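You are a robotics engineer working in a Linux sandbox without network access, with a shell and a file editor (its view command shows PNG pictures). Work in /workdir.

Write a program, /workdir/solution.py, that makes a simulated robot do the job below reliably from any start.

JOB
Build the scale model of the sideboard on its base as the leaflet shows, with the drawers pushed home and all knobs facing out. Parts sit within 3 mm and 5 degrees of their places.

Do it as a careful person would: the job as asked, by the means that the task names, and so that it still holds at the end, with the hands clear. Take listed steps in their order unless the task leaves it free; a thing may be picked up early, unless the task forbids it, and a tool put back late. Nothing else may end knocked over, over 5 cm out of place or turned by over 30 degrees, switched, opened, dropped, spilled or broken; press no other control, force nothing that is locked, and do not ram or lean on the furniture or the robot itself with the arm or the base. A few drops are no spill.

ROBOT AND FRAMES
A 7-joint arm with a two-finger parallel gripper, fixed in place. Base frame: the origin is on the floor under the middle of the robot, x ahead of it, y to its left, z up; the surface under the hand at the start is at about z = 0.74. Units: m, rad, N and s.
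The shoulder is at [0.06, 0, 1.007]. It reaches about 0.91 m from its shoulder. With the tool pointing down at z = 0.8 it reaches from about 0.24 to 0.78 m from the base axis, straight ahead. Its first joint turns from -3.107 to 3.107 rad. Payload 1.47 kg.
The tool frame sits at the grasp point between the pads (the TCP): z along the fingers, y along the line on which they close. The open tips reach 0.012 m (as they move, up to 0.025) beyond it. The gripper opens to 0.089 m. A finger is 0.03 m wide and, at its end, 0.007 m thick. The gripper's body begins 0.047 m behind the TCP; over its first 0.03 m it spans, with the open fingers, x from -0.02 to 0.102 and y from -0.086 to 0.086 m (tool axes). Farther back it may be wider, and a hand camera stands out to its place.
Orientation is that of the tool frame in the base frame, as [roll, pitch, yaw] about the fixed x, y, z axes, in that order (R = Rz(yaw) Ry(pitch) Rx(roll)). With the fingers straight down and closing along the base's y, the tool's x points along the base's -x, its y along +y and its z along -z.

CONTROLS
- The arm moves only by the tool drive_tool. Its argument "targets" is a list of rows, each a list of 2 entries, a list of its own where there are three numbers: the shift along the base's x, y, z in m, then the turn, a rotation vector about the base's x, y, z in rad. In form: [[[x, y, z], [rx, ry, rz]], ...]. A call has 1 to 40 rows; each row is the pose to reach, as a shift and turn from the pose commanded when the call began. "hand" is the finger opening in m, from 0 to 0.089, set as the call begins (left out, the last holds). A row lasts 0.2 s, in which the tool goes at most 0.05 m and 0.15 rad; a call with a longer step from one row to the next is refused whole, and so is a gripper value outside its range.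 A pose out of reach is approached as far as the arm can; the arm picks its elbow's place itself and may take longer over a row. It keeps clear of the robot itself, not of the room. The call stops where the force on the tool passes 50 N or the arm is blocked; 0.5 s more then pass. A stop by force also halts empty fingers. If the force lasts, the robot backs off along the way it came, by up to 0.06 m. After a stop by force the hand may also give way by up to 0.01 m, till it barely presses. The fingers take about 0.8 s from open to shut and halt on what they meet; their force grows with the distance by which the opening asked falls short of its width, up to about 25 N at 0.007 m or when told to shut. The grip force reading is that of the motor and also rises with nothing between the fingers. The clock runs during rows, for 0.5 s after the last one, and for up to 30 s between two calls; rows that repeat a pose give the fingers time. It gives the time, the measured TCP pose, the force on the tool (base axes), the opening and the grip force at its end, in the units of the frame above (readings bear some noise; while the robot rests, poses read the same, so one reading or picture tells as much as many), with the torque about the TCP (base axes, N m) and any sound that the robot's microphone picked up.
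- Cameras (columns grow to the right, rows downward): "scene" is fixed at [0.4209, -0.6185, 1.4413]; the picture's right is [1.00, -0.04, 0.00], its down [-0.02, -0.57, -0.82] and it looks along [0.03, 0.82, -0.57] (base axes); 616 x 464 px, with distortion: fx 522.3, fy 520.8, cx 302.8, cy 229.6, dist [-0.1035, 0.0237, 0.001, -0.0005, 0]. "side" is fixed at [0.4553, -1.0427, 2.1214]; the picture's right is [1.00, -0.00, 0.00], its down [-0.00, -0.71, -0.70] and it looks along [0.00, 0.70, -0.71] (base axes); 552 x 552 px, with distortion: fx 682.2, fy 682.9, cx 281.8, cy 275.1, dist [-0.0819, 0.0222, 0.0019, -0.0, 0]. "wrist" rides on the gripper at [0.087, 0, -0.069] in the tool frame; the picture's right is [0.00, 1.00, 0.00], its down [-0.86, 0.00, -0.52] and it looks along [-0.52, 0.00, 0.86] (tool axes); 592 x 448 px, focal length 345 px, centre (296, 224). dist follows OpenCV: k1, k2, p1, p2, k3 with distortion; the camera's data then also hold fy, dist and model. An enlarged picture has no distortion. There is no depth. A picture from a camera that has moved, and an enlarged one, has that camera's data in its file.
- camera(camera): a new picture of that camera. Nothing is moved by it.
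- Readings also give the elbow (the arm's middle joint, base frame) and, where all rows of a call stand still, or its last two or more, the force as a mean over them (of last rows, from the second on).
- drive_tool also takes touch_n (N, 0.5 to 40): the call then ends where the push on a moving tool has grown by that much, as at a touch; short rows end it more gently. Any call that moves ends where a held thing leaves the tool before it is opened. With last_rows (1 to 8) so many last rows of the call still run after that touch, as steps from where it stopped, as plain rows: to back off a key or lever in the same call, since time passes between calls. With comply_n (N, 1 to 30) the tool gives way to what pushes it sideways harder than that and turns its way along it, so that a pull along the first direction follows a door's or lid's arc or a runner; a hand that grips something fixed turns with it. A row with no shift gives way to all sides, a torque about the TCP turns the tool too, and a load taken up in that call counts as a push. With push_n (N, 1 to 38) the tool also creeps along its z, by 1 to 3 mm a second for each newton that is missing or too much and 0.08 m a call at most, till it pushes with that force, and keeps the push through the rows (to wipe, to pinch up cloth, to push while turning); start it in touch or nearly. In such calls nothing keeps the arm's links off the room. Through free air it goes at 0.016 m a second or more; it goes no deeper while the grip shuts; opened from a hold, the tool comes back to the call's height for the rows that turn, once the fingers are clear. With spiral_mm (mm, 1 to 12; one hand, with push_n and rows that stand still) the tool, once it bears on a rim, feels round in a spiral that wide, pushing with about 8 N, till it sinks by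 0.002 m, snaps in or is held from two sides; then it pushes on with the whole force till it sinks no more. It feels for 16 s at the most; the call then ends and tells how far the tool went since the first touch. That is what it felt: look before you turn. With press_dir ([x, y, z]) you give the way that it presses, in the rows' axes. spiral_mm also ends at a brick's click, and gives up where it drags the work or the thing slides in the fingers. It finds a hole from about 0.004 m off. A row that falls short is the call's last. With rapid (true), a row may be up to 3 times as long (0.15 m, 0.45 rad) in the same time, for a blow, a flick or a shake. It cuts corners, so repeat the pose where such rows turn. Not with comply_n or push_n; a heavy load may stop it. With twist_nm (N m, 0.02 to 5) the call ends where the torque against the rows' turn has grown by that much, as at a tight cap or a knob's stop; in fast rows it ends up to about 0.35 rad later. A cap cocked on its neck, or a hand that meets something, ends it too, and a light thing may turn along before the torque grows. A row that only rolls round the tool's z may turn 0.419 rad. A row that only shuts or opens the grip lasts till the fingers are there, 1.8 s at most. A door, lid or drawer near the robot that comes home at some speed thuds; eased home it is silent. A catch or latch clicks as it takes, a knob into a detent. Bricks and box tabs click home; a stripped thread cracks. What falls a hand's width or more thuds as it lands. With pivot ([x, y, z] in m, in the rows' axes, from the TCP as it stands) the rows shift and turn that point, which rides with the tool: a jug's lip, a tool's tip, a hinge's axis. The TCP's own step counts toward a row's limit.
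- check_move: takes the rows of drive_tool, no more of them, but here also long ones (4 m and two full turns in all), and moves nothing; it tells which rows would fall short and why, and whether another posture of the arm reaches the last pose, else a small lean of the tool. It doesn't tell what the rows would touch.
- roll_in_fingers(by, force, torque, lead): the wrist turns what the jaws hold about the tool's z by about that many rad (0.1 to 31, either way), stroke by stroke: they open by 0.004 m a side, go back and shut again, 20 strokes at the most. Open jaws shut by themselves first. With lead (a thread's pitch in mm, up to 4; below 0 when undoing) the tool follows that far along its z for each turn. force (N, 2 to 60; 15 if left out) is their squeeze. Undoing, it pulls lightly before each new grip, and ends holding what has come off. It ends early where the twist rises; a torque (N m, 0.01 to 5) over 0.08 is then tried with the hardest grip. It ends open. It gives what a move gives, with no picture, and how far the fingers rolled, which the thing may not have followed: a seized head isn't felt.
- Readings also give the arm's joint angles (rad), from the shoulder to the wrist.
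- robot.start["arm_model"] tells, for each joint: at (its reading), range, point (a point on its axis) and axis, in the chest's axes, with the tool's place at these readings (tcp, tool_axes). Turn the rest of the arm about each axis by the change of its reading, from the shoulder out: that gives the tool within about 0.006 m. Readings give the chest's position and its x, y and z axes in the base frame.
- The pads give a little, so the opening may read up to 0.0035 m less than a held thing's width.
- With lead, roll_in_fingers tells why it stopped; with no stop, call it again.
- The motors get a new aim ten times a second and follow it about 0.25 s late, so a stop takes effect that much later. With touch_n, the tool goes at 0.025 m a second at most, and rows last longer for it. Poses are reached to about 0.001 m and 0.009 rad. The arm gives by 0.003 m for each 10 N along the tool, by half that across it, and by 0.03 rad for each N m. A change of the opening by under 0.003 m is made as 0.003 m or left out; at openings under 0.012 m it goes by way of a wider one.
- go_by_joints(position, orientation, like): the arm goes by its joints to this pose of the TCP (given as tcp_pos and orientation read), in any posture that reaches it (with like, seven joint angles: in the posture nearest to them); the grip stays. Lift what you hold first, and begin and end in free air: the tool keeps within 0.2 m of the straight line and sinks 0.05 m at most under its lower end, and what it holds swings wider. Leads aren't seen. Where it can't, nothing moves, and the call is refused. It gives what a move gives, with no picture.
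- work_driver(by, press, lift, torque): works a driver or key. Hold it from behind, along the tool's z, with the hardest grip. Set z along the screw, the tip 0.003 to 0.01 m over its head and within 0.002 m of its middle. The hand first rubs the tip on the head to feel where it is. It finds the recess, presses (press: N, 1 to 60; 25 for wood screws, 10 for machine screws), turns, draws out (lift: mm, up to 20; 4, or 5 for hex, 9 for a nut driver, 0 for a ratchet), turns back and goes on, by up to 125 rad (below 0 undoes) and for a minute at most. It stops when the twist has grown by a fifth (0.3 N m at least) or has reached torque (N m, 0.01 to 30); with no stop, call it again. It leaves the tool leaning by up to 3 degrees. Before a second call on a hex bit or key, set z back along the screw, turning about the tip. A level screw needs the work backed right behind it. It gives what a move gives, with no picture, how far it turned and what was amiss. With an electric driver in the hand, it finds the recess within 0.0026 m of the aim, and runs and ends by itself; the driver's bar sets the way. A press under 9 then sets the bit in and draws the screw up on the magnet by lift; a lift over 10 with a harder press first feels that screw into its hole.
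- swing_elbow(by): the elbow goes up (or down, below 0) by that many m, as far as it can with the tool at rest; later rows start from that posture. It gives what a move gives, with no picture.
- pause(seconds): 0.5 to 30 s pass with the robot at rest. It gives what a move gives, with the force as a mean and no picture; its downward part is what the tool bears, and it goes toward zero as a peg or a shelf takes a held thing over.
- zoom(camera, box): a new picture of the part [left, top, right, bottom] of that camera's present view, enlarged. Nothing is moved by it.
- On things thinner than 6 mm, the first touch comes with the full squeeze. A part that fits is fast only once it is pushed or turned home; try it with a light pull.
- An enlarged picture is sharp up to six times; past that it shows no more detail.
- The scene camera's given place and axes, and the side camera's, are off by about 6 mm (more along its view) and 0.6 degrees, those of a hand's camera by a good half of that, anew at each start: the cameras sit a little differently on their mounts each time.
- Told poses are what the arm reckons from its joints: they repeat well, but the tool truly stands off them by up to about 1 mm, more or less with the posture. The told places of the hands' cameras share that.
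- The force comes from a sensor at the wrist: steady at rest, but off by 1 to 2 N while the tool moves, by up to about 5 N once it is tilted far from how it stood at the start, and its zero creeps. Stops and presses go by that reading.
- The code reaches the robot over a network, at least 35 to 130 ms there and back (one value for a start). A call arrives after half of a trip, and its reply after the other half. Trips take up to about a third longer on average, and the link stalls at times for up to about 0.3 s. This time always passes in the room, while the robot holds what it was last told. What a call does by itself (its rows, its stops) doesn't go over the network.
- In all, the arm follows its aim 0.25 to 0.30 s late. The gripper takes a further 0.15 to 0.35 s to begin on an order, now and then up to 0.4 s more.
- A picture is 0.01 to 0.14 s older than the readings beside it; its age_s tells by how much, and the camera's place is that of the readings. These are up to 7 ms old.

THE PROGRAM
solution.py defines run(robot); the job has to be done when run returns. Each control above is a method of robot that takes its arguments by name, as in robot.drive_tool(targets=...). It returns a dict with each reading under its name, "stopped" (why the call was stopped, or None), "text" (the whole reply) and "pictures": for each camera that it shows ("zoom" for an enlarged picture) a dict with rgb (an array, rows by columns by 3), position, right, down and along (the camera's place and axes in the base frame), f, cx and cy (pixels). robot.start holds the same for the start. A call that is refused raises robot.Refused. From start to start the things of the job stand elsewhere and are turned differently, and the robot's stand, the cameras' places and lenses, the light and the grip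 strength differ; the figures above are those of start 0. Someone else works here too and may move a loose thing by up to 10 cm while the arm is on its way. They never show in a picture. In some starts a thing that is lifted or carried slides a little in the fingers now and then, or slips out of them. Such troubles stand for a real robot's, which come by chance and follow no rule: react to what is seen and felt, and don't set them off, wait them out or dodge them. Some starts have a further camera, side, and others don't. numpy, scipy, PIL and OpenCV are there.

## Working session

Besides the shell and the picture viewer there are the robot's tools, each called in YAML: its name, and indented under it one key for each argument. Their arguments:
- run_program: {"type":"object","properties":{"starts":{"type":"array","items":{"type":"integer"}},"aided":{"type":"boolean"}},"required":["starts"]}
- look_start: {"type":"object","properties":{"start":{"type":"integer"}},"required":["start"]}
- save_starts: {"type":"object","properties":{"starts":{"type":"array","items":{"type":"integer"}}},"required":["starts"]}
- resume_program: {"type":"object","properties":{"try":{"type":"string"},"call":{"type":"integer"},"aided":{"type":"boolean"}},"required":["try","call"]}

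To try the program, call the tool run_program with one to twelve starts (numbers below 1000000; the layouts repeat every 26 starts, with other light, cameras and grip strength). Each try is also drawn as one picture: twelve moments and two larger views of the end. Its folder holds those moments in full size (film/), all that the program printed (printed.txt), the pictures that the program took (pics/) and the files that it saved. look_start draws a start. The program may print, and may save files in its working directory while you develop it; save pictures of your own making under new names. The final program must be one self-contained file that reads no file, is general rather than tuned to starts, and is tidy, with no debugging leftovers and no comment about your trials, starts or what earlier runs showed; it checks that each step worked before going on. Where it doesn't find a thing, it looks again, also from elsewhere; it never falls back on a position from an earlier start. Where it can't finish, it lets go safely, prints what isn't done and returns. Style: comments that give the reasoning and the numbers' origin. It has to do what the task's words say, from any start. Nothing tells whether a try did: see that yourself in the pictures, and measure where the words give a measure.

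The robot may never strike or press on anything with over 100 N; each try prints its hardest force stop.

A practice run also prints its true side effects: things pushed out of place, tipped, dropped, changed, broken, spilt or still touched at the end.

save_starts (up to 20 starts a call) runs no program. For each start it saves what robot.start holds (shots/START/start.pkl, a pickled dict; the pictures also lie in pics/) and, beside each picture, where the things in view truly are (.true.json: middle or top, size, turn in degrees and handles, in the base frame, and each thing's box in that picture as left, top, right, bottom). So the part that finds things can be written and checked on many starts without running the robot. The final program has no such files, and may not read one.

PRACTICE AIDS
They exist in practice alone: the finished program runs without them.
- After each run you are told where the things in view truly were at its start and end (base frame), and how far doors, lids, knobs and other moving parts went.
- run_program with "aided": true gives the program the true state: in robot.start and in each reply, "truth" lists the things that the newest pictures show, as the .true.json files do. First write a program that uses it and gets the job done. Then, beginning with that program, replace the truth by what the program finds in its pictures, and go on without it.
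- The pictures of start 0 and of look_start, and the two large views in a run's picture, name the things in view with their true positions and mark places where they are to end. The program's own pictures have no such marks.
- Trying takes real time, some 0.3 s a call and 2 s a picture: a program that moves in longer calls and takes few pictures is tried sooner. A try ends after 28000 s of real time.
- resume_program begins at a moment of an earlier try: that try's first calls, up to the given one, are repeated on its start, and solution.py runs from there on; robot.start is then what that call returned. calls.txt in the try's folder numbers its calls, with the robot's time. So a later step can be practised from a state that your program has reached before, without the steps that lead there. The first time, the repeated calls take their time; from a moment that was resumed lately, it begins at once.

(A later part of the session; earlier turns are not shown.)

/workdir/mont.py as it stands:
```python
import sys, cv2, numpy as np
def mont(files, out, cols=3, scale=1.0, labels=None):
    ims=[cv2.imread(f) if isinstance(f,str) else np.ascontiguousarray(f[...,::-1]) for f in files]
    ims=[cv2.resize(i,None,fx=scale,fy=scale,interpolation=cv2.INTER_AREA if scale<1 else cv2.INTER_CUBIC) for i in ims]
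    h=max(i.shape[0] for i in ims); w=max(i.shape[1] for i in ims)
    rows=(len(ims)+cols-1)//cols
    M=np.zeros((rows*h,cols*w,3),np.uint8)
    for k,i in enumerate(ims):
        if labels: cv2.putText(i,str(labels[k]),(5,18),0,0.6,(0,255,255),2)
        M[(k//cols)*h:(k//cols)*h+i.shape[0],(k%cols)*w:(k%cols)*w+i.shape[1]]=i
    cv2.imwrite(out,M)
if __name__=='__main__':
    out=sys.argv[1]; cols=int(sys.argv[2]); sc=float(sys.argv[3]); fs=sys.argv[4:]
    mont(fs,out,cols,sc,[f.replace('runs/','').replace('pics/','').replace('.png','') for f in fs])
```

View /workdir/runs/009_start0/film.png

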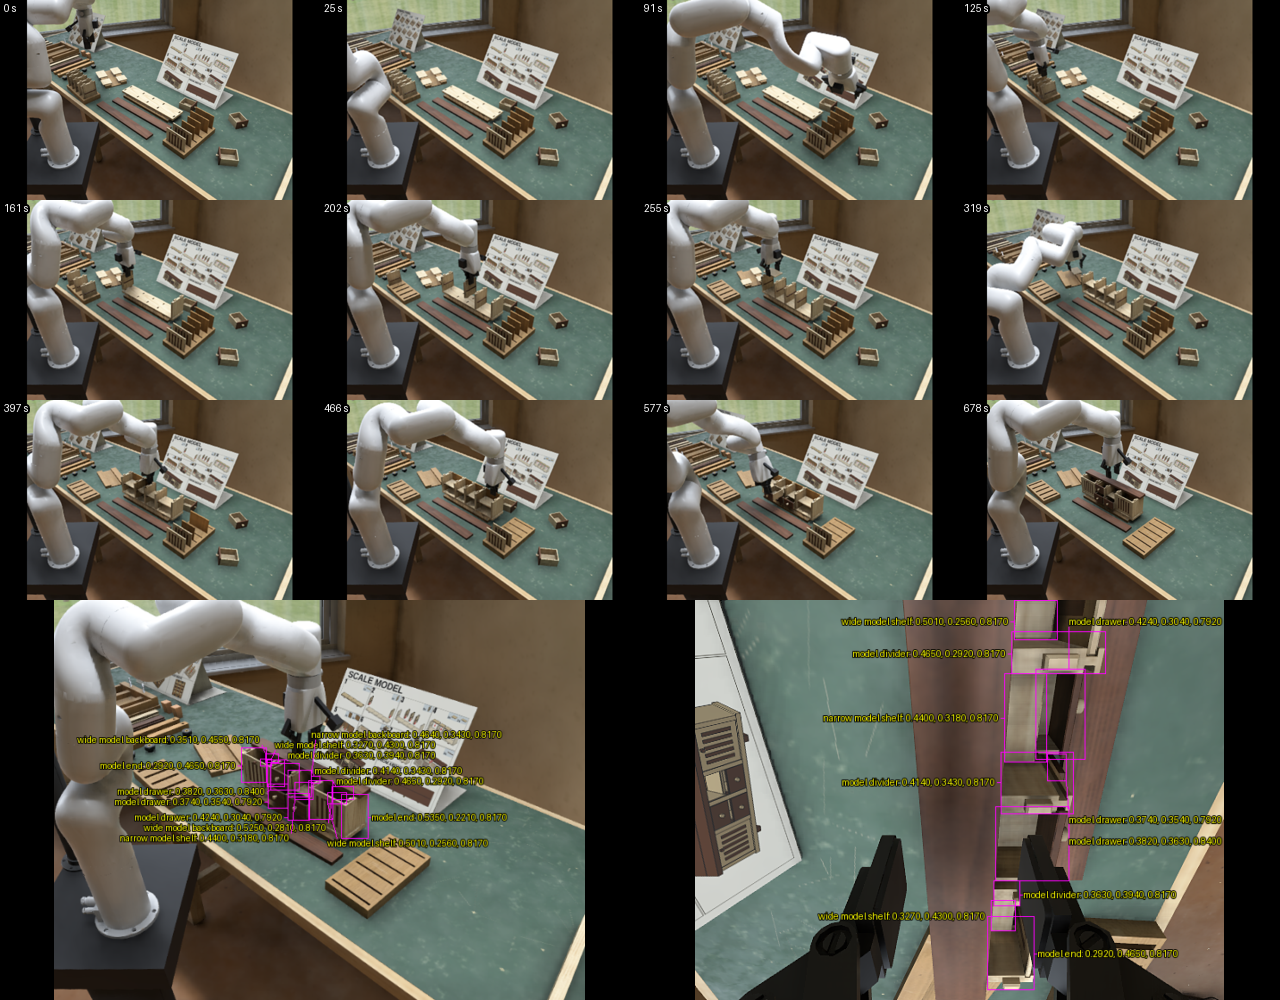

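```bash
cd /workdir && cat src/c_arm.py src/d_kit.py
```

```text
# ---------------------------------------------------------------------------- the arm

class Kinematics:
    """The arm's joints, from the model that the robot gives at the start."""

    def __init__(self, start):
        model, chest = start["arm_model"], np.eye(4)
        chest[:3, :3] = np.transpose(start["chest axes"])
        chest[:3, 3] = 1000 * np.array(start["chest position"])
        self.zero, self.limits = np.array(model["at"]), np.array(model["range"])
        self.points = apply(chest, 1000 * np.array(model["point"]))
        self.axes = np.array(model["axis"]) @ chest[:3, :3].T
        self.axes /= np.linalg.norm(self.axes, axis=1, keepdims=True)
        self.tool = chest @ pose(1000 * np.array(model["tcp"]),
                                 Rotation.from_matrix(np.transpose(model["tool_axes"])).as_rotvec())
        self.shoulder = self.points[1]
        # The sixth joint can be as far from the shoulder as the straight arm is long. It lies
        # behind the TCP and off the tool's axis, on the side that the last joint turns it to.
        self.length = np.linalg.norm(self.points[3] - self.shoulder) + np.linalg.norm(self.points[5] - self.points[3])
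        wrist = apply(inverse(self.tool), self.points[5])
        self.behind, self.aside = -wrist[2], np.hypot(*wrist[:2])

    def spare_reach(self, tool):
        """How much further the arm could stretch with the tool at this pose."""
        shoulder = apply(inverse(tool), self.shoulder)
        return self.length - np.hypot(np.hypot(*shoulder[:2]) - self.aside, shoulder[2] + self.behind)

    def within_reach(self, tool):
        """The pose, drawn in towards the robot as far as is needed to reach it."""
        inward = (self.shoulder - tool[:3, 3]) * (1, 1, 0)
        for share in np.arange(0, 0.6, 0.004):
            if self.spare_reach(shifted(tool, share * inward)) > 3:
                break
        return shifted(tool, share * inward)

    def forward(self, angles):
        turns = Rotation.from_rotvec(self.axes * (angles - self.zero)[:, None]).as_matrix()
        frame, link, points, axes = np.eye(4), np.eye(4), [], []
        for point, axis, turn in zip(self.points, self.axes, turns):
            points.append(apply(frame, point))
            axes.append(frame[:3, :3] @ axis)
            link[:3, :3], link[:3, 3] = turn, point - turn @ point
            frame = frame @ link
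        return frame @ self.tool, np.array(points), np.array(axes)

    def polar(self, tool):
        """Bearing and radius about the first joint, height, then the tool's roll and lean.

        A roll of 0 has the camera on the far side. The last joint follows the roll, and cannot
        pass through 180 degrees, where the camera faces the robot.
        """
        out = tool[:3, 3] - self.shoulder
        relative = spin(Z, -heading(out)) @ tool @ spin(X, 180)
        lean = np.cross(Z, relative[:3, 2])
        lean *= np.arccos(np.clip(relative[2, 2], -1, 1)) / (np.linalg.norm(lean) + 1e-12)
        roll = heading((pose(turn=-lean) @ relative)[:3, 0])
        return np.array([heading(out), np.hypot(*out[:2]), tool[2, 3], roll, *np.degrees(lean[:2])])

    def from_polar(self, polar):
        bearing, radius, height, roll, *lean = polar
        return (pose((*self.shoulder[:2], height)) @ spin(Z, bearing) @ pose((radius, 0, 0), np.radians([*lean, 0]))
                @ spin(Z, roll) @ spin(X, 180))

    def posture(self, tool):
        """Joint angles for the pose with the elbow straight up, or None."""
        if self.spare_reach(tool) < 2:
            return None
        bearing, _, _, roll, *_ = self.polar(tool)
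        angles, free = np.array([np.radians(bearing), 0.2, 0, 1.5, 0, 1.3, -np.radians(roll)]), [0, 1, 3, 4, 5, 6]
        for _ in range(40):
            reached, points, axes = self.forward(angles)
            # A radian is weighed as 300 mm, about the length of the hand.
            error = np.r_[tool[:3, 3] - reached[:3, 3], 300 * turn_of(tool @ inverse(reached))]
            if np.linalg.norm(error) < 0.3:
                inside = (angles > self.limits[:, 0] + 0.05) & (angles < self.limits[:, 1] - 0.05)
                return angles if inside.all() else None
            slope = np.r_[np.cross(axes, reached[:3, 3] - points).T, 300 * axes.T][:, free]
            step = slope.T @ np.linalg.solve(slope @ slope.T + 25 * np.eye(6), error)
            angles[free] += step * min(1.0, 0.5 / np.abs(step).max())
        return None

    def strain(self, tool):
        """0 for an easy pose; it grows near the limits of reach and roll and with a straight wrist."""
        angles = self.posture(tool)
        if angles is None or abs(angles[6]) > 2.85:
            return np.inf
        return (max(0.0, 1 - self.spare_reach(tool) / 15) + 2 * max(0.0, abs(angles[6]) - 2.3)
                + 8 * max(0.0, 0.35 - angles[5]) + max(0.0, abs(angles[4]) - 1.2))


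class Arm:
    """Moves the hand and takes its pictures.

    Poses are kept in the frame that the camera's told pose implies: that reading has no noise,
    while the TCP's reading has a small steady offset from it and some noise.
    """

    def __init__(self, robot):
        self.robot, self.lens, self.joints = robot, Lens(), Kinematics(robot.start)
        self.bias, self.pictures = np.zeros(3), 0
        self.read(robot.start)
        self.whole = View(robot.start["pictures"]["wrist"], self.lens, self.opening)
        self.anchor(self.whole)

    def read(self, reply):
        self.reading = pose(1000 * np.array(reply["tcp_pos"]), Rotation.from_euler("xyz", reply["orientation"]).as_rotvec())
        self.at = shifted(self.reading, self.bias)
        self.opening = 1000 * reply["gripper_width"]
        self.angles = np.array(reply["joint angles"])
        self.force = np.array(reply["contact_force"])

    def anchor(self, view):
        """Takes the view's pose as the one that the next rows start from."""
        self.pictures += 1
        self.bias += (view.tool[:3, 3] - self.reading[:3, 3] - self.bias) / min(self.pictures, 8)
        self.at = self.aim = view.tool

    def look(self, points=None, margin=12.0):
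        """A picture, enlarged as far as it still holds the points with a margin (mm) round them."""
        zoom, whole = 1.0, self.whole
        if points is not None:
            seen = apply(inverse(self.at @ MOUNT @ self.lens.offset), points)
            seen = seen[seen[:, 2] > 20]
            if len(seen):
                pixels, rim = whole.pixels(seen), margin * whole.focal / seen[:, 2:]
                low = np.clip((pixels - rim).min(0), 0, whole.size)
                high = np.clip((pixels + rim).max(0), 0, whole.size)
                zoom = min(6.0, (whole.size / np.maximum(high - low, 1)).min())
        if zoom < 1.1:
            picture = self.robot.camera(camera="wrist")["pictures"]["wrist"]
        else:
            half = whole.size / zoom / 2
            middle = np.clip((low + high) / 2, half, whole.size - half)
            box = np.r_[middle - half, middle + half].round().astype(int).tolist()
            picture = self.robot.zoom(camera="wrist", box=box)["pictures"]["zoom"]
        view = View(picture, self.lens, self.opening)
        self.anchor(view)
        return view

    def follow(self, path, **options):
        """Drives through the poses; gives the reason if the robot stops on the way."""
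        path = list(path)
        while path:
            rows = []
            # A call has 40 rows at most, and a rotation vector is only clear below half a turn.
            while path and len(rows) < 40 and angle_between(path[0], self.aim) < 170:
                last = path.pop(0)
                rows.append([((last[:3, 3] - self.aim[:3, 3]) / 1000).tolist(), turn_of(last @ inverse(self.aim)).tolist()])
            reply = self.robot.drive_tool(targets=rows, **options)
            self.read(reply)
            if reply["stopped"]:
                self.aim = self.at
                return reply["stopped"]
            self.aim = last
        return None

    def line(self, goal, step=45.0, start=None):
        """Rows along a straight line, within the limits of 50 mm and 0.15 rad a row."""
        start = self.aim if start is None else start
        turn = turn_of(goal @ inverse(start))
        count = int(np.ceil(max(distance(goal, start) / step, np.linalg.norm(turn) / 0.14, 1)))
        return [pose(start[:3, 3] + share * (goal - start)[:3, 3], share * turn) @ pose(turn=turn_of(start))
                for share in np.arange(1, count + 1) / count]

    def go(self, goal, step=45.0, **options):
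        """A straight move; the repeated last row lets the arm, which follows late, come to rest."""
        return self.follow(self.line(goal, step) + [goal], **options)

    def feel(self, goal, force, step=3.0):
        """A slow straight move that ends at a touch; gives how far short of the goal it ended."""
        way = goal[:3, 3] - self.aim[:3, 3]
        stopped = self.go(goal, step, touch_n=force)
        return (goal - self.at)[:3, 3] @ way / np.linalg.norm(way) if stopped else 0.0

    def grip(self, opening):
        self.follow([self.aim], hand=min(opening, 89.0) / 1000)

    def unfold(self):
        """Rises, then goes by the joints into the posture with the elbow up and the camera on the far side."""
        bearing = self.joints.polar(self.aim)[0]
        self.go(self.joints.within_reach(shifted(self.aim, max(0.0, TABLE + 420 - self.aim[2, 3]) * Z)))
        for limit, radius in itertools.product((70, 35, 0), (520, 440)):
            goal = self.joints.from_polar([np.clip(bearing, -limit, limit), radius, TABLE + 460, 0, 0, 0])
            try:
                self.read(self.robot.go_by_joints(
                    position=(goal[:3, 3] / 1000).tolist(), like=self.joints.posture(goal).tolist(),
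                    orientation=Rotation.from_matrix(goal[:3, :3]).as_euler("xyz").tolist()))
            except self.robot.Refused:
                continue
            self.aim = self.at
            return

    def routes(self, goal):
        """Ways to the goal: up, round the first joint and down; the low and direct ones first."""
        first, last = self.joints.polar(self.aim), self.joints.polar(goal)
        for rise, radius in sorted(itertools.product(range(0, 330, 20), (2000, 520, 400)),
                                   key=lambda way: way[0] + 60 * (way[1] < 2000) + 30 * (way[1] < 500)):
            corners = [first]
            for end, inward in ((first, False), (first, True), (last, True), (last, False)):
                corner = end.copy()
                corner[2] = max(first[2], last[2]) + rise
                corner[1] = min(end[1], radius) if inward else end[1]
                corners.append(corner)
            corners.append(last)
            path = [self.aim]
            for start, end in zip(corners, corners[1:]):
                change = np.abs(end - start)
                length = np.linalg.norm([np.radians(change[0]) * max(start[1], end[1]), change[1], change[2]])
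                turn = abs((end - start)[0] + (end - start)[3]) + np.hypot(*change[4:])
                count = int(np.ceil(max(length / 42, turn / 7.5) - 0.01))
                for k in range(1, count + 1):
                    between = self.joints.within_reach(self.joints.from_polar(start + (end - start) * k / count))
                    path += self.line(between, 48.0, path[-1])
                # A repeated row keeps the arm, which follows late, from cutting the corner.
                path += path[-1:] * (count > 0)
            yield path + self.line(goal, 48.0, path[-1])

    def travel(self, goal, obstacles, load=Solids(), opening=None):
        """Goes to the goal through free air, with the load (in the tool frame) clear of everything."""
        body = hand(self.opening) + load
        options = {}
        if opening is not None:
            body, options = body + fingers(opening), {"hand": min(opening, 89.0) / 1000}
        ends = [(end, body.at(end).gap(obstacles)) for end in (self.aim, goal)]

        def clear(tool):
            # 20 mm covers tracking and the obstacles' uncertainty; less will do right over the ends.
            needed = min([20.0] + [gap - 1.5 + 0.5 * np.linalg.norm((tool - end)[:2, 3]) for end, gap in ends])
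            return body.at(tool).gap(obstacles, 25.0) > needed

        for path in self.routes(goal):
            if all(clear(tool) for start, end in zip(path, path[1:]) for tool in self.line(end, 22.0, start)):
                stopped = self.follow(path[1:], **options)
                if stopped:
                    raise Trouble(f"the arm stopped on its way: {stopped}")
                return
        raise Trouble("there is no free way for the hand")

    def view_pose(self, point, away, obstacles, rolls=(0, 45, -45, 90, -90, 135, -135), slants=(0, 15, 31, -15, -30)):
        """An easy pose from which the camera sees the point, from as straight above as can be."""
        options = []
        for (rank, slant), (order, roll) in itertools.product(enumerate(slants), enumerate(rolls)):
            upright = spin(Z, heading(point - self.joints.shoulder) + roll) @ spin(X, 180)
            tool = upright @ spin(Y, np.degrees(np.arcsin(-MOUNT[0, 2])) - slant)
            tool = shifted(tool, point - apply(tool @ MOUNT, (0, 0, away)))
            options.append((0.3 * rank + 0.05 * order, tool))
        best, best_cost = None, np.inf
        for cost, tool in sorted(options, key=lambda option: option[0]):
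            if cost < best_cost and hand(89.0).at(tool).gap(obstacles) > 20:
                cost += self.joints.strain(tool)
                if cost < best_cost:
                    best, best_cost = tool, cost
        return best


# ---------------------------------------------------------------------------- the kit
# Sizes were measured in rectified close-ups of the hand camera. Each part has the model's
# axes, as it stands in the model, and its origin in the middle of its main body.

class Handle:
    """Where a part can be pinched: a box whose faces across the given axis meet the pads.

    The tips go down to the box's lower side. gap is what the fingers open by, on each side.
    """

    def __init__(self, box, axis, gap, cost=0.0, rolls=(0,)):
        self.centre, self.halves = (box[0] + box[1]) / 2, (box[1] - box[0]) / 2
        self.axis, self.width = axis, 2 * self.halves @ axis
        self.opening, self.cost, self.rolls = min(self.width + 2 * gap, 89.0), cost, rolls


class Kind:
    """A sort of part. alike lists the axes about which half a turn leaves it the same."""

    def __init__(self, name, shape, alike, handles):
        self.name, self.shape, self.handles = name, shape, handles
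        self.alike = [np.eye(4)] + [spin(axis, 180) for axis in alike]

    def nearest(self, frame, other):
        """The pose, among those that look the same as frame, that is turned least from other."""
        return min((frame @ turn for turn in self.alike), key=lambda turned: angle_between(turned, other))


def wall_kind(name, sides):
    """An upright, 10 x 80 x 90 with 7 mm tenons; grooves and a shelf ledge on the given sides."""
    blocks = [block(10, 65, 90), block((-1.7 if -1 in sides else -5, 1.7), 75, 90)]
    blocks += [block((5 * s, 9 * s), 64, (-7, -3), 0.4) for s in sides]
    for end in (-1, 1):
        blocks += [block(10, (37.5 * end, 40 * end), 90), block(6, (14 * end, 28 * end), 104, 1.2, 0.2)]
        blocks += [block((5 * s, 9 * s), (29 * end, 32 * end), (-3, 0), 0.4) for s in sides]
    return Kind(name, Shape(blocks), [Z] * (len(sides) - 1), [Handle(block(10, 0, (23, 45)), X, 7)])


def shelf_kind(name, length):
    # On the tray the tips pass below the shelf, and there is room to lean the fingers.
    handles = [Handle(block((x, x), 56, 14), Y, 6, 1.5 * (x != 0), (0, -12, 12)) for x in (0, 18 - length / 2, length / 2 - 18)]
    return Kind(name, Shape([block(length, 56, 6, 0.8)]), (X, Y, Z), handles)


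def board_kind(name, length):
    handles = [Handle(block(0, 4, (28.5 * s, 44.5 * s)), Y, 6, 0, (0, -4, 4)) for s in (-1, 1)]
    return Kind(name, Shape([block(length, 4, 89, 0.8)]), (X, Y, Z), handles)


END, DIVIDER = wall_kind("end", (1,)), wall_kind("divider", (-1, 1))
WIDE_SHELF, NARROW_SHELF = shelf_kind("wide shelf", 91), shelf_kind("narrow shelf", 61)
WIDE_BOARD, NARROW_BOARD = board_kind("wide backboard", 98), board_kind("narrow backboard", 68)
# A door is taken beside its knob; it has five dark slats on both faces.
DOOR = Kind("door", Shape([block(98, 4, 89, 0.8), block(7.5, (-10, -4), (34.5, 40.5))],
                          marks=[block((x - 3.8, x + 3.8), 4.3, 62, 0.0) for x in range(-30, 31, 15)]), (),
            [Handle(block((x, x), 4, (28.5, 44.5)), Y, 6, 0, (0, -4, 4)) for x in (-23, 23)])
# Only the front, above the knob, can be held while a drawer goes in. The other handles fetch it.
DRAWER = Kind("drawer", Shape([block(61, (-36, -31), 41, 0.6), block(9.5, (-46, -36), 9.5, None),
                               block((-29, -26), (-31, 36), (-20.5, 15.5)), block((26, 29), (-31, 36), (-20.5, 15.5)),
                               block(52, (33, 36), (-20.5, 15.5)), block(52, (-31, 33), (-20.5, -17.5))]), (),
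              [Handle(block(0, (-36, -31), (8.5, 20.5)), Y, 6), Handle(block(58, (12, 12), (-10, 15.5)), X, 8, 0.5),
               Handle(block((-29, -26), 0, (0, 15.5)), X, 7, 1), Handle(block((26, 29), 0, (0, 15.5)), X, 7, 1),
               Handle(block(0, (33, 36), (0, 15.5)), Y, 7, 1)])
# No finger fits between the two planks, so the second one is held by its upper 4 mm only.
PLANK = Kind("top plank", Shape([block(370, 41.6, 11)]), (Z,),
             [Handle(block(0, 41.6, (-4, 5.5)), Y, 6), Handle(block(0, 41.6, (1.5, 5.5)), Y, 6, 1)])

WALL_X = np.array([-174.0, -72.0, 0.0, 72.0, 174.0])
BAY_X = (WALL_X[1:] + WALL_X[:-1]) / 2
BASE_TOP = TABLE + 32.0
BASE = Shape([block(364, 80, (-11, 0)), block(320, 106, (-32, -17), None)],
             [block((x - 3.25, x + 3.25), (13.75 * s, 28.25 * s), (-8, 0)) for x in WALL_X for s in (-1, 1)])


class Place:
    """Where a part of a kind belongs, and the straight way on which it gets there.

    stroke is the length of that way from where the part first could touch the model. A part
    may be let go short of home by one of the given lengths, to be pushed the rest of the way.
    """

    def __init__(self, kind, frame, way, stroke, shorts=(0.0,)):
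        self.kind, self.frame, self.way, self.stroke, self.shorts = kind, frame, way, stroke, shorts

    def at(self, frame):
        return Place(self.kind, frame @ self.frame, frame[:3, :3] @ self.way, self.stroke, self.shorts)


# The leaflet's steps 2 to 8; the base of step 1 is already on its jig. Walls sink by their
# 7 mm tenons, shelves rest on ledges 42 mm up, and the backboards stop the drawers.
BAY_KINDS = list(zip(BAY_X, (WIDE_SHELF, NARROW_SHELF, NARROW_SHELF, WIDE_SHELF),
                     (WIDE_BOARD, NARROW_BOARD, NARROW_BOARD, WIDE_BOARD)))
STEPS = [
    [Place(END, pose((WALL_X[k], 0, 45)) @ spin(Z, turn), -Z, 7) for k, turn in ((4, 180), (0, 0))],
    [Place(DIVIDER, pose((x, 0, 45)), -Z, 7) for x in WALL_X[3:0:-1]],
    [Place(shelf, pose((x, 0, 45)), -Z, 48) for x, shelf, _ in BAY_KINDS],
    [Place(board, pose((x, 35, 44.5)), -Z, 90) for x, _, board in BAY_KINDS],
    [Place(DRAWER, pose((BAY_X[k], -3, z + 20.5)), Y, 73, (0, 12)) for k, z in ((1, 0), (2, 0), (1, 48))],
    [Place(DOOR, pose((BAY_X[k], -35, 44.5)), -Z, 90) for k in (0, 3)],
    [Place(PLANK, pose((0, y, 95.5)), -Z, 7, (0, 4.7)) for y in (21, -21)],
]


class Holder:
    """A rack or tray with its origin on the bench top; each spot may hold one of its kinds."""

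    def __init__(self, name, blocks, spots, kinds, outlines):
        self.name, self.shape, self.kinds = name, Shape(blocks, spacing=5.0), kinds
        self.spots = [pose(spot) for spot in spots]
        self.members = [(self.shape, np.eye(4)), *zip(outlines, self.spots)]
        self.full = Shape.joined(self.members)


# Parts stand 8 mm above the bench in the racks' slots; the shelves lie on two rails.
WALL_RACK = Holder("rack of uprights", [block(222, 100, (0, 24.5))], [(46 * k, 0, 60) for k in range(-2, 3)],
                   [END] * 2 + [DIVIDER] * 3, [Shape([block(10, 80, 90)], spacing=5.0)] * 5)
BOARD_RACK = Holder("rack of boards", [block(116, 218, (0, 25))], [(0, 38 * k - 95, 52.5) for k in range(6)],
                    [DOOR, NARROW_BOARD, WIDE_BOARD] * 2,
                    [Shape([block(length, 4, 89, 0.8)], spacing=5.0) for length in (98, 98, 68, 68, 98, 98)])
TRAY = Holder("tray", [block(208, 132, (0, 4), None), block(210, (-66, -30), (4, 18)), block(210, (30, 66), (4, 18))],
              [(x, y, 21) for x in (-47, 62) for y in (-48, 48)], [WIDE_SHELF, NARROW_SHELF] * 2,
              [WIDE_SHELF.shape] * 2 + [NARROW_SHELF.shape] * 2)
# The leaflet leans back by 30 degrees from its lower edge; the second box is its prop.
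LEAFLET = Shape.joined([(Shape([block(422, (0, 3), (2, 304))], spacing=8.0), spin(X, -30))])
LEAFLET.solids += Solids.of([block(422, (60, 170), (0, 100))])
```

```bash
cd /workdir && cat src/e_bench.py src/f_job.py; cat dev/lib.py
```

```text
# ---------------------------------------------------------------------------- the bench

BENCH_TOP = Solids.of([block(3000, 3000, (TABLE - 100, TABLE))])
ON_BENCH = pose(TABLE * Z)


class Part(Thing):
    """A part of the kit: in a holder, loose on the bench, in the hand, or seated at a place."""

    def __init__(self, kind, frame, holder=None):
        super().__init__(kind.shape, frame)
        self.kind, self.holder, self.place = kind, holder, None


def resting(shape, turn=np.eye(4)):
    """The pose of the shape, turned so, on the bench top under the robot's origin."""
    return shifted(turn, (TABLE - shape.solids.at(turn).span(Z)[0]) * Z)


def redness(views, points, blockers):
    """(R - G) / (R + G) at the points: below 0 on the green bench, about 0.2 on the dark wood."""
    colours = [view.colours(points)[view.shows(points, blockers)] for view in views]
    red, green, _ = np.concatenate(colours + [np.ones((1, 3))]).T
    return np.median((red - green) / (red + green + 1))


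class Bench:
    """What stands where, and the looks by which it is found out."""

    def __init__(self, arm):
        self.arm, self.base, self.fixtures, self.parts = arm, None, [], []

    def obstacles(self, *without):
        return BENCH_TOP + solids_of(thing for thing in self.fixtures + self.parts if thing not in without)

    def look_at(self, point, away, points=None, **choices):
        tool = self.arm.view_pose(point, away, self.obstacles(), **choices)
        if tool is None:
            raise Trouble("the camera cannot get over the spot")
        self.arm.travel(tool, self.obstacles(), opening=89.0)
        return self.arm.look(points)

    def sweep(self, bearings, radius):
        """Pictures straight down from 0.6 m above the bench, well above all that stands on it."""
        tools = [self.arm.joints.from_polar([bearing, radius, TABLE + 490, 0, 0, -31.1]) for bearing in bearings]
        if distance(tools[-1], self.arm.at) < distance(tools[0], self.arm.at):
            tools.reverse()
        views = []
        for tool in tools:
            self.arm.travel(tool, self.obstacles(), opening=89.0)
            views.append(self.arm.look())
        return views

    def detect(self, plan, shape, rests, count, known, headings=360, plausible=lambda frame: True):
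        """Up to count good fits of the shape that overlap neither each other nor the known things."""
        blockers, spread = solids_of(known), leeway(6, 6, 0.7, 0.3, 0.3, 4)
        fits = []
        for rest in rests:
            for guess in plan.candidates(shape, rest, 3 + 2 * count, headings):
                # From above, a drawer looks much the same whichever way it is turned.
                for turn in (0, 90, 180, 270) if shape is DRAWER.shape else (0,):
                    turned = pose(guess[:3, 3]) @ spin(Z, turn) @ pose(turn=turn_of(guess))
                    fits.append(refine(plan.views, shape, turned, spread, blockers, reaches=(6, 3, 2)))
        found = []
        for fit in sorted(fits, key=lambda fit: -fit.evidence):
            solids = shape.solids.at(fit.frame)
            if len(found) < count and fit.score > 0.62 and solids.gap(blockers) > -4 and plausible(fit.frame):
                found.append(fit)
                blockers += solids
        return found

    def find_base(self, views):
        plan = Plan(views, np.eye(4), (-300, 850), (-850, 850))
        found = self.detect(plan, BASE, [pose(BASE_TOP * Z)], 1, [], 180)
        if not found:
            raise Trouble("the base is not to be seen")
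        frame = pose((*found[0].frame[:2, 3], BASE_TOP)) @ spin(Z, heading(found[0].frame[:3, 0]))
        self.base = Thing(BASE, frame if frame[:2, 1] @ frame[:2, 3] > 0 else frame @ spin(Z, 180))

    def study_base(self):
        """Views from near and far, with the hand turned as it will be at work, to pin the camera's seat."""
        return [self.look_at(apply(self.base.frame, (x, 0, 0)), away, self.base.solids().corners()[0],
                             rolls=(roll, 0), slants=(slant, 15))
                for x, away, roll, slant in ((0, 330, 0, 0), (-90, 240, 90, 31), (0, 240, 0, 31), (90, 240, -90, 31))]

    def calibrate(self, views):
        """Fits the base, which is level and at a known height, together with the camera's seat."""
        self.arm.lens.offset = np.eye(4)
        fit = refine(views, BASE, self.base.frame, leeway(8, 8, 0.3, 0.05, 0.05, 2), Solids(),
                     reaches=(8, 5, 3, 2, 1, 0.6), calibrate=True)
        if fit.score < 0.75:
            raise Trouble("the base does not fit its pictures")
        self.base.frame = fit.frame

    def find_leaflet(self, views):
        """It stands somewhere behind the base and matters only as an obstacle."""
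        def fit_from(frame, span):
            return locate(views, LEAFLET, frame, leeway(span, span, 0, 0, 0, span / 3.5), leeway(8, 8, 1, 0.5, 0.5, 3),
                          Solids(), step=5.0)

        guesses = [self.base.frame @ pose((x, y, TABLE - BASE_TOP)) for x in (-160, 0, 160) for y in (180, 330)]
        fits = [fit_from(fit_from(guess, 80).frame, 30) for guess in guesses]
        best = max(fits, key=lambda fit: fit.shown * (fit.score - 0.4))
        return [Thing(LEAFLET, best.frame)] if best.score > 0.45 else []

    def find_kit(self, views):
        """The holders and the loose parts, roughly; gives the holders with their kinds."""
        plan = Plan(views, self.base.frame, (-750, 800), (-350, 480))
        known, holders, parts = list(self.fixtures), [], []
        for holder in (TRAY, BOARD_RACK, WALL_RACK):
            found = self.detect(plan, holder.full, [ON_BENCH], 1, known, 360 if holder is TRAY else 180)
            if not found:
                raise Trouble(f"the {holder.name} is not to be seen")
            holders.append((holder, Thing(holder.full, found[0].frame)))
            known.append(holders[-1][1])

        def dark(frame):
            return redness(views, apply(frame, np.linspace((-170, 0, 6), (170, 0, 6), 30)), Solids()) > 0.06

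        for kind, count, options in ((PLANK, 2, {"headings": 180, "plausible": dark}), (DRAWER, 3, {})):
            found = self.detect(plan, kind.shape, [resting(kind.shape)], count, known + parts, **options)
            if len(found) < count:
                raise Trouble(f"a {kind.name} is not to be seen")
            parts += [Part(kind, fit.frame) for fit in found]
        self.fixtures, self.parts = known, parts
        return holders

    def take_stock(self, holder, thing):
        """Looks down on a holder from three sides and tells which part stands in which spot."""
        spots = np.array([spot[:3, 3] for spot in holder.spots])
        along = np.eye(3)[np.ptp(spots, axis=0).argmax()]
        top = holder.full.solids.span(Z)[1] * Z
        corners = thing.solids().corners().reshape(-1, 3)
        views = [self.look_at(apply(thing.frame, top + offset * along), 230, corners) for offset in (-90, 0, 90)]
        thing.frame = refine(views, holder.full, thing.frame, leeway(3, 3, 0.5, 0.2, 0.2, 1), self.obstacles(thing),
                             reaches=(3, 2, 1)).frame
        fits = {}
        for k, spot in enumerate(holder.spots):
            blockers = Shape.joined(holder.members[:k + 1] + holder.members[k + 2:]).solids.at(thing.frame)
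            for kind in set(holder.kinds):
                # Uprights may lean in their slots, about their feet.
                foot = thing.frame @ spot @ pose(kind.shape.solids.span(Z)[0] * Z)
                spans = leeway(1, 1, 0, 0, 4 * (holder is WALL_RACK), 0)
                turns = (0,) if any(turn[2, 2] > 0 for turn in kind.alike[1:]) else (0, 180)
                fits[k, kind] = max((locate(views, kind.shape, thing.frame @ spot @ spin(Z, turn), spans,
                                            leeway(2, 2, 0.5, 2, 2, 1), blockers, foot) for turn in turns),
                                    key=lambda fit: fit.evidence)
        kinds = max(itertools.permutations(holder.kinds), key=lambda order: sum(fits[entry].evidence for entry in enumerate(order)))
        thing.shape = holder.shape
        self.parts += [Part(kind, fits[k, kind].frame, thing) for k, kind in enumerate(kinds)]

    def survey(self):
        """Finds everything; while something is missing, pictures from other places are added."""
        views, close_ups = [], []
        for bearings, radius in ((range(-90, 109, 33), 560), (range(-75, 106, 30), 420), (range(-80, 101, 20), 640)):
            views += self.sweep(bearings, radius)
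            try:
                if not close_ups:
                    self.find_base(views)
                    self.fixtures = [self.base] + self.find_leaflet(views)
                    close_ups = self.study_base()
                    self.calibrate(views + close_ups)
                holders = self.find_kit(views)
                break
            except Trouble as trouble:
                missing = trouble
        else:
            raise missing
        for holder, thing in sorted(holders, key=lambda entry: heading(entry[1].frame[:3, 3])):
            self.take_stock(holder, thing)
# ---------------------------------------------------------------------------- the job

class Grasp:
    """The tool's pose in the part's frame, and how far the tips reach below the part's top."""

    PAD = np.array([(x, 0, -z) for x in np.linspace(-15, 15, 11) for z in range(38)])

    def __init__(self, handle, up, depth, flip, pitch, roll):
        closing = flip * handle.axis
        tool = np.eye(4)
        tool[:3, :3] = np.c_[np.cross(closing, -up), closing, -up]
        tool = tool @ spin(Y, pitch) @ spin(X, roll)
        # The patch of the pad that lies on the part is centred on the handle.
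        pad = apply(tool, self.PAD)
        heights = pad @ up - (pad @ up).min()
        patch = pad[heights <= depth].mean(0)
        sink = depth + handle.width / 2 * abs(np.sin(np.radians(roll)))
        tip = handle.centre - patch + up * (handle.halves @ np.abs(up) - sink + patch @ up - (pad @ up).min())
        self.tool = shifted(tool, tip - tool[:3, 2] * tip_reach(handle.width))
        self.width, self.opening, self.depth = handle.width, handle.opening, sink
        self.release = min(max(handle.width + 7, 12.0), 89.0)
        self.cost = handle.cost + abs(pitch) / 20 + abs(roll) / 4


def grasps_for(part):
    """Ways to pinch the part as it lies, the plainest first."""
    upward = part.frame[2, :3]
    up = np.sign(upward) * np.eye(3)[np.abs(upward).argmax()]
    grasps = []
    for handle in part.kind.handles:
        half = handle.halves @ np.abs(up)
        # The tips keep 1.3 mm above the bench, and need 3.5 mm of the part to hold on to.
        depth = min(2 * half, apply(part.frame, handle.centre + half * up)[2] - TABLE - 1.3)
        if handle.axis @ up == 0 and depth > 3.5 and handle.centre @ up + half > part.shape.solids.span(up)[1] - 10:
            grasps += [Grasp(handle, up, depth, flip, pitch, roll) for flip in (-1, 1) for roll in handle.rolls
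                       for pitch in (0, -8, 8, -18, 18, -30, 30, -45, 45, -60, 60)]
    return sorted(grasps, key=lambda grasp: grasp.cost)


class Builder:
    """Picks parts up and puts them in their places."""

    def __init__(self, arm, bench):
        self.arm, self.bench = arm, bench
        self.part = self.grasp = self.held = None

    # ------------------------------------------------------------------------ planning

    def effort(self, tool, openings, obstacles, way=-Z, stroke=0.0):
        """What it costs the hand to come to this pose along the way and to leave it upwards."""
        body = sum((fingers(opening) for opening in openings), HAND_BODY)
        passed = [tool, shifted(tool, 10 * Z), shifted(tool, 25 * Z), shifted(tool, -way * stroke / 2)]
        gap = min(body.at(frame).gap(obstacles, 5.0) for frame in passed)
        if gap < 0.6 or self.arm.joints.spare_reach(shifted(tool, -way * (stroke + 20))) < 2:
            return np.inf
        return 0.3 * max(0.0, 3 - gap) + self.arm.joints.strain(tool)

    def effort_at(self, place, goal, grasp, tool, obstacles):
        """The least effort of delivering to the place, and how far short of it the part is let go."""
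        for short in place.shorts:
            effort = self.effort(shifted(goal @ tool, -short * place.way), (grasp.width, grasp.release), obstacles,
                                 place.way, place.stroke - short)
            if effort < np.inf:
                break
        return effort, short

    def plan(self, parts, places):
        """The easiest way to bring one of the parts to one of the places: (part, grasp, place, goal)."""
        best, best_cost = None, np.inf
        for part in parts:
            obstacles = self.bench.obstacles(part)
            for grasp in grasps_for(part):
                if grasp.cost >= best_cost:
                    break
                taking = grasp.cost + self.effort(part.frame @ grasp.tool, (grasp.width, grasp.opening), obstacles)
                if taking < best_cost and fingers(grasp.opening - 2).at(grasp.tool).gap(part.shape.solids) > 0:
                    for place, turn in itertools.product(places, part.kind.alike):
                        cost = taking + self.effort_at(place, place.frame @ turn, grasp, grasp.tool, obstacles)[0]
                        if cost < best_cost:
                            best, best_cost = (part, grasp, place, place.frame @ turn), cost
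        return best

    # ------------------------------------------------------------------------ seeing

    def guide_shift(self, view, place, blockers):
        """How the surroundings of the place lie in this picture, against where they are held to be.

        The arm's own idea of its pose is off by up to 1 mm, differently in each posture. A part
        and its place that are measured in one picture share that error, so it drops out.
        """
        members = [self.bench.base] + [part for part in self.bench.parts if part.place and part.kind in (END, DIVIDER)]
        guide = Shape.joined([(thing.shape, inverse(place.frame) @ thing.frame) for thing in members])
        fit = refine([view], guide, place.frame, leeway(1, 1, 0.3, 0.03, 0.03, 0.15), blockers)
        return fit.frame @ inverse(place.frame) if fit.score > 0.6 else np.eye(4)

    def look_in_hand(self, place):
        """Measures how the part sits between the pads; gives the shift of the place as well."""
        arm, part = self.arm, self.part
        body = part.shape.solids.at(arm.at @ self.held).corners().reshape(-1, 3)
        view = arm.look(np.r_[body, part.shape.solids.at(place.frame).corners().reshape(-1, 3)])
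        others = self.bench.obstacles(part)
        pivot = view.tool @ pose((tip_reach(self.grasp.width) - self.grasp.depth / 2) * Z)
        spread = leeway(1.0, 0.7, 1.0, 0.7, 0.7, 0.7)
        fit = refine([view], part.shape, view.tool @ self.held, spread, others, pivot)
        # Between flat pads it can only slide along them and turn about their normal.
        slid = locate([view], part.shape, view.tool @ self.held, leeway(10, 0, 10, 0, 15, 0), spread, others, pivot)
        if slid.score > fit.score + 0.03:
            fit = slid
        if fit.score < 0.55:
            raise Trouble(f"the {part.kind.name} does not sit in the hand as it should")
        self.held, part.frame = inverse(view.tool) @ fit.frame, fit.frame
        return self.guide_shift(view, place, others + part.solids())

    # ------------------------------------------------------------------------ handling

    def pick(self, part, grasp):
        arm, obstacles = self.arm, self.bench.obstacles()
        hover = arm.joints.within_reach(shifted(part.frame @ grasp.tool, (grasp.depth + 35) * Z))
        stations = [hover]
        if part.kind is PLANK:
            # Its ends are out of sight from the middle.
            stations.insert(0, shifted(hover, 150 * hover[:3, 0] * (1, 1, 0) + 70 * Z))
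        views = []
        for station in stations:
            arm.travel(station, obstacles, opening=grasp.opening)
            views.append(arm.look(part.solids().corners().reshape(-1, 3)))
        fit = locate(views, part.shape, part.frame, leeway(6, 6, 0, 0, 0, 4), leeway(2, 2, 0.4, 0.5, 0.5, 1.5),
                     self.bench.obstacles(part))
        if fit.score < 0.7:
            raise Trouble(f"the {part.kind.name} is not where it was")
        part.frame = fit.frame
        tool = part.frame @ grasp.tool
        if arm.go(shifted(tool, (grasp.depth + 5) * Z)) or arm.feel(tool, 5.0, 5.0) > 1.0:
            raise Trouble(f"the fingers met something on their way to the {part.kind.name}")
        arm.grip(0.0)
        if abs(arm.opening - grasp.width) > 2.0:
            raise Trouble(f"the fingers did not close on the {part.kind.name}")
        self.part, self.grasp, self.held = part, grasp, inverse(grasp.tool)
        if arm.go(shifted(tool, 20 * Z), 10.0):
            raise Trouble(f"the {part.kind.name} did not come up")

    def put(self, place, goal):
        """Brings the held part along the place's way, by touch, and lets it go."""
        arm, part, obstacles = self.arm, self.part, self.bench.obstacles(self.part)

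        def tool_at(shift, back):
            return shifted(shift @ goal @ inverse(self.held), -back * place.way)

        arm.travel(tool_at(np.eye(4), place.stroke + 25), obstacles, part.shape.solids.at(self.held))
        shift = self.look_in_hand(place)
        across = [axis for axis in goal[:3, :3].T if abs(axis @ place.way) < 0.5]
        for offset in ((0, 0), (0, 0), (0.8, 0), (-0.8, 0), (0, 0.8), (0, -0.8)):
            if arm.go(tool_at(shift, place.stroke + 4)):
                raise Trouble(f"the {part.kind.name} touched something")
            shift = shifted(self.look_in_hand(place), np.dot(offset, across))
            effort, short = self.effort_at(place, goal, self.grasp, inverse(self.held), obstacles)
            if effort == np.inf:
                raise Trouble(f"the {part.kind.name} has slid too far in the fingers")
            arm.go(tool_at(shift, place.stroke + 3))
            beyond = 0.0 if short else 2.0
            left = arm.feel(tool_at(shift, short - beyond), 5.0, 4.0) - beyond
            print(f"  left {left:.1f} short {short}")
            if left < 1.2:
                break
        else:
            raise Trouble(f"the {part.kind.name} does not go in")
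        arm.grip(self.grasp.release)
        part.frame, self.part = goal, None
        clear = shifted(arm.aim, (self.grasp.depth + 6) * Z)
        arm.go(clear, 15.0)
        if short:
            self.push_home(part, place, shifted(clear, short * place.way - (self.grasp.depth + 6) * Z), short)

    def push_home(self, part, place, tool, short):
        """Pushes the part the rest of its way with the fingers; tool is where they held it."""
        arm = self.arm
        arm.grip(12.0)
        touch = next(back for back in np.arange(0, 60, 0.5)
                     if fingers(12.0).at(shifted(tool, -back * place.way)).gap(part.solids()) > 0)
        start = shifted(tool, -(touch + short + 4) * place.way)
        arm.go(shifted(start, max(0.0, (arm.aim - start)[2, 3]) * Z))
        arm.go(start, 15.0)
        left = arm.feel(shifted(tool, (3 - touch) * place.way), 6.0)
        print(f"  pushed {left - 3:.1f}")
        arm.go(start, 15.0)

    def check(self, part, place):
        """Looks at the part that was let go; gives whether it is seated."""
        arm, others = self.arm, self.bench.obstacles(part)
        arm.go(shifted(arm.aim, 30 * Z), hand=0.05 if arm.opening < 50 else arm.opening / 1000)
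        view = arm.look(part.solids().corners().reshape(-1, 3))
        shift = self.guide_shift(view, place, others + part.solids())
        fit = locate([view], part.shape, shift @ part.frame, leeway(3, 3, 7, 0, 0, 0), leeway(1, 1, 2, 1, 1, 1), others)
        seen = inverse(shift) @ fit.frame
        print(f"  seated: {apply(inverse(part.frame), seen[:3, 3]).round(1)} {angle_between(seen, part.frame):.1f} {fit.score:.2f}")
        return fit.score > 0.6 and distance(seen, part.frame) < 2.0 and angle_between(seen, part.frame) < 3.0

    def fill(self, place):
        parts = [part for part in self.bench.parts if part.kind is place.kind and part.place is None]
        way = self.plan(parts, [place])
        if way is None:
            raise Trouble(f"no {place.kind.name} can be reached")
        part, grasp, place, goal = way
        self.pick(part, grasp)
        self.put(place, goal)
        self.check(part, place)
        part.place = place


def run(robot):
    arm = Arm(robot)
    bench = Bench(arm)
    arm.unfold()
    bench.survey()
    builder = Builder(arm, bench)
    for step in STEPS:
        for place in step:
            builder.fill(place.at(bench.base.frame))
    arm.go(shifted(arm.aim, 100 * Z))
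import sys,pickle,json,time,glob,os
sys.path.insert(0,'/workdir')
import numpy as np, cv2
from mont import mont
SRC=['a_geom','b_vision','c_arm']+[os.path.basename(f)[:-3] for f in sorted(glob.glob('/workdir/src/[d-z]_*.py'))]
exec(compile('\n\n'.join(open(f'/workdir/src/{n}.py').read() for n in SRC),'/tmp/all.py','exec'))
open('/tmp/all.py','w').write('\n\n'.join(open(f'/workdir/src/{n}.py').read() for n in SRC))
def mkview(d,lens,opening=89.):
    t=d['told']
    return View(dict(rgb=d['rgb'],f=d['f'],cx=d['c'][0],cy=d['c'][1],right=t[:3,0],down=t[:3,1],along=t[:3,2],position=t[:3,3]/1000),lens,d.get('opening',opening))
def load(run,lens=None):
    lens=lens or Lens()
    return [mkview(d,lens) for d in pickle.load(open(f'/workdir/runs/{run}/views.pkl','rb'))]
def truth(s):
    f=glob.glob(f'/workdir/shots/{s}/pics/*side.true.json')
    out={}
    for g in glob.glob(f'/workdir/shots/{s}/pics/*.true.json'):
        t=json.load(open(g))
        if len(t)>len(out): out=t
    return out
def draw(view,things,scale=2,blockers=None,cols=((255,0,0),(0,255,255),(255,255,0),(255,0,255))):
    img=cv2.resize(np.clip(view.image,0,255).astype(np.uint8),None,fx=scale,fy=scale,interpolation=cv2.INTER_CUBIC)
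    for k,t in enumerate(things):
        pts,n,w=view.edges(t.shape,t.frame,blockers or Solids())
        px=(view.pixels(apply(inverse(view.camera)@t.frame,pts))+0.5)*scale-0.5
        for p in px: cv2.circle(img,(int(round(p[0]*16)),int(round(p[1]*16))),12,cols[k%len(cols)],-1,cv2.LINE_AA,4)
    return img
def ps(F):
    e=Rotation.from_matrix(F[:3,:3]).as_euler('xyz',degrees=True)
    return '(%.1f %.1f %.1f | %.1f %.1f %.1f)'%(*F[:3,3],*e)
```

```bash
cd /workdir && ls runs/009_start0 && ls runs/009_start0/pics | wc -l && grep -n "fill\|pushed\|Trouble\|left" runs/009_start0/log.txt | cut -c1-110 | sed -n 1,200p | awk '{printf "%s | ", $0; if (NR%3==0) print ""}' | sed 's/lens ([^)]*)\?//g'
```

```text
calls.txt
film
film.png
log.txt
pics
printed.txt
rec.pkl
solution.py
228
5:fill call 43 t=117 cpu=44: ===== end  | 16:  left -0.3 short 0.0 | 20:fill call 59 t=144 cpu=45: ===== end  | 
31:  left -0.1 short 0.0 | 35:fill call 75 t=166 cpu=46: ===== divider  | 45:  left -2.0 short 0.0 | 
49:fill call 91 t=188 cpu=46: ===== divider  | 59:  left -2.0 short 0.0 | 63:fill call 107 t=211 cpu=47: ===== divider  | 
74:  left 6.8 short 0.0 | 79:  left 5.3 short 0.0 | 84:  left -0.0 short 0.0 | 
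88:fill call 131 t=241 cpu=49: ===== wide shelf  | 99:  left 0.2 short 0.0 | 103:fill call 147 t=265 cpu=50: ===== narrow shelf  | 
114:  left 0.3 short 0.0 | 118:fill call 163 t=289 cpu=51: ===== narrow shelf  | 128:  left -2.0 short 0.0 | 
132:fill call 179 t=313 cpu=51: ===== wide shelf  | 143:  left -0.2 short 0.0 | 147:fill call 195 t=340 cpu=52: ===== wide backboard  | 
158:  left 0.4 short 0.0 | 162:fill call 212 t=368 cpu=53: ===== narrow backboard  | 173:  left 0.6 short 0.0 | 
177:fill call 230 t=401 cpu=54: ===== narrow backboard  | 188:  left 90.5 short 0.0 | 193:  left 0.4 short 0.0 | 
197:fill call 252 t=437 cpu=55: ===== wide backboard  | 207:  left -2.0 short 0.0 | 211:fill call 270 t=470 cpu=56: ===== drawer  | 
221:  left 0.0 short 12 | 223:  pushed 10.6 | 227:fill call 291 t=502 cpu=57: ===== drawer  | 
238:  left 61.0 short 12 | 243:  left 60.8 short 12 | 248:  left 61.2 short 12 | 
253:  left 61.2 short 12 | 257:  left 0.0 short 12 | 259:  pushed 10.2 | 
263:fill call 328 t=549 cpu=59: ===== drawer  | 274:  left 60.1 short 0 | 279:  left 60.0 short 0 | 
284:  left 60.6 short 0 | 289:  left 60.9 short 0 | 293:  left -2.0 short 0 | 
297:fill call 360 t=593 cpu=62: ===== door  | 308:  left 0.4 short 0.0 | 312:fill call 376 t=619 cpu=63: ===== door  | 
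323:  left 90.4 short 0.0 | 328:  left 86.0 short 0.0 | 332:  left -2.0 short 0.0 | 
336:fill call 400 t=652 cpu=64: ===== top plank  | 347:  left 4.8 short 0 | 351:  left -2.0 short 0 | 
355:fill call 422 t=678 cpu=66: ===== top plank  | 361:    builder.fill(place.at(bench.base.frame)) | 365:  File "solution.py", line 1273, in fill | 
366:    raise Trouble(f"no {place.kind.name} can be reached") | 367:<run_path>.Trouble: no top plank can be reached | 
```

```bash
cd /workdir && grep -n "===== drawer" runs/009_start0/log.txt | head -3; awk '/===== drawer/{c++} c==1' runs/009_start0/log.txt | cut -c1-200 | head -50
```

```text
211:fill call 270 t=470 cpu=56: ===== drawer lens (-0.7 0.9 -6.6 | 0.1 -0.1 0.2)
227:fill call 291 t=502 cpu=57: ===== drawer lens (-0.7 0.9 -6.6 | 0.1 -0.1 0.2)
263:fill call 328 t=549 cpu=59: ===== drawer lens (-0.7 0.9 -6.6 | 0.1 -0.1 0.2)
fill call 270 t=470 cpu=56: ===== drawer lens (-0.7 0.9 -6.6 | 0.1 -0.1 0.2)
pick call 270 t=470 cpu=56: drawer at (605.6 309.3 761.1 | 0.0 0.0 51.3) cost 0.00 tool [ 27. 640. 794.  25.   0.   0.]
    #130 pick locate DRAWER pics [76] score 1.00 shown 106 d=(-0.3 -0.1 0.1 | 0.2 -0.1 -0.1)
put call 276 t=480 cpu=56: (-36.0 -3.0 20.5 | 0.0 0.0 0.0) w=4.8 q=[ 0.2  0.8  0.4  1.4 -0.3  1.  -0.2]
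    #131 look_in_hand refine DRAWER pics [77] score 0.99 shown 89 d=(-0.1 0.0 -0.7 | -0.2 0.1 -0.1)
    #132 look_in_hand locate DRAWER pics [77] score 0.99 shown 89 d=(-0.3 0.2 -1.0 | 0.0 0.1 -0.3)
    #133 guide_shift refine guide pics [77] score 0.91 shown 52 d=(-0.0 0.5 0.0 | -0.0 -0.0 -0.0)
    #134 look_in_hand refine DRAWER pics [78] score 0.99 shown 89 d=(-0.0 0.0 0.0 | 0.1 0.0 0.0)
    #135 look_in_hand locate DRAWER pics [78] score 0.99 shown 89 d=(-0.0 0.0 0.0 | 0.1 0.0 0.0)
    #136 guide_shift refine guide pics [78] score 0.94 shown 74 d=(-0.2 0.2 0.1 | -0.0 -0.0 0.0)
  left 0.0 short 12
      call 288 t=500 drive_tool stopped: stopped in row 5: the force on the tool changed by as much as was asked; the commanded pose now lies on the row's line, as far along as the tool got F=[-1.2, -
  pushed 10.6
    #137 guide_shift refine guide pics [79] score 0.84 shown 123 d=(-0.1 0.4 -0.1 | -0.0 -0.0 0.0)
    #138 check locate DRAWER pics [79] score 0.30 shown 23 d=(-3.4 -0.4 6.8 | 0.1 -0.0 0.4)
  seated: [-3.4 -0.4  6.8] 0.4 0.30
```

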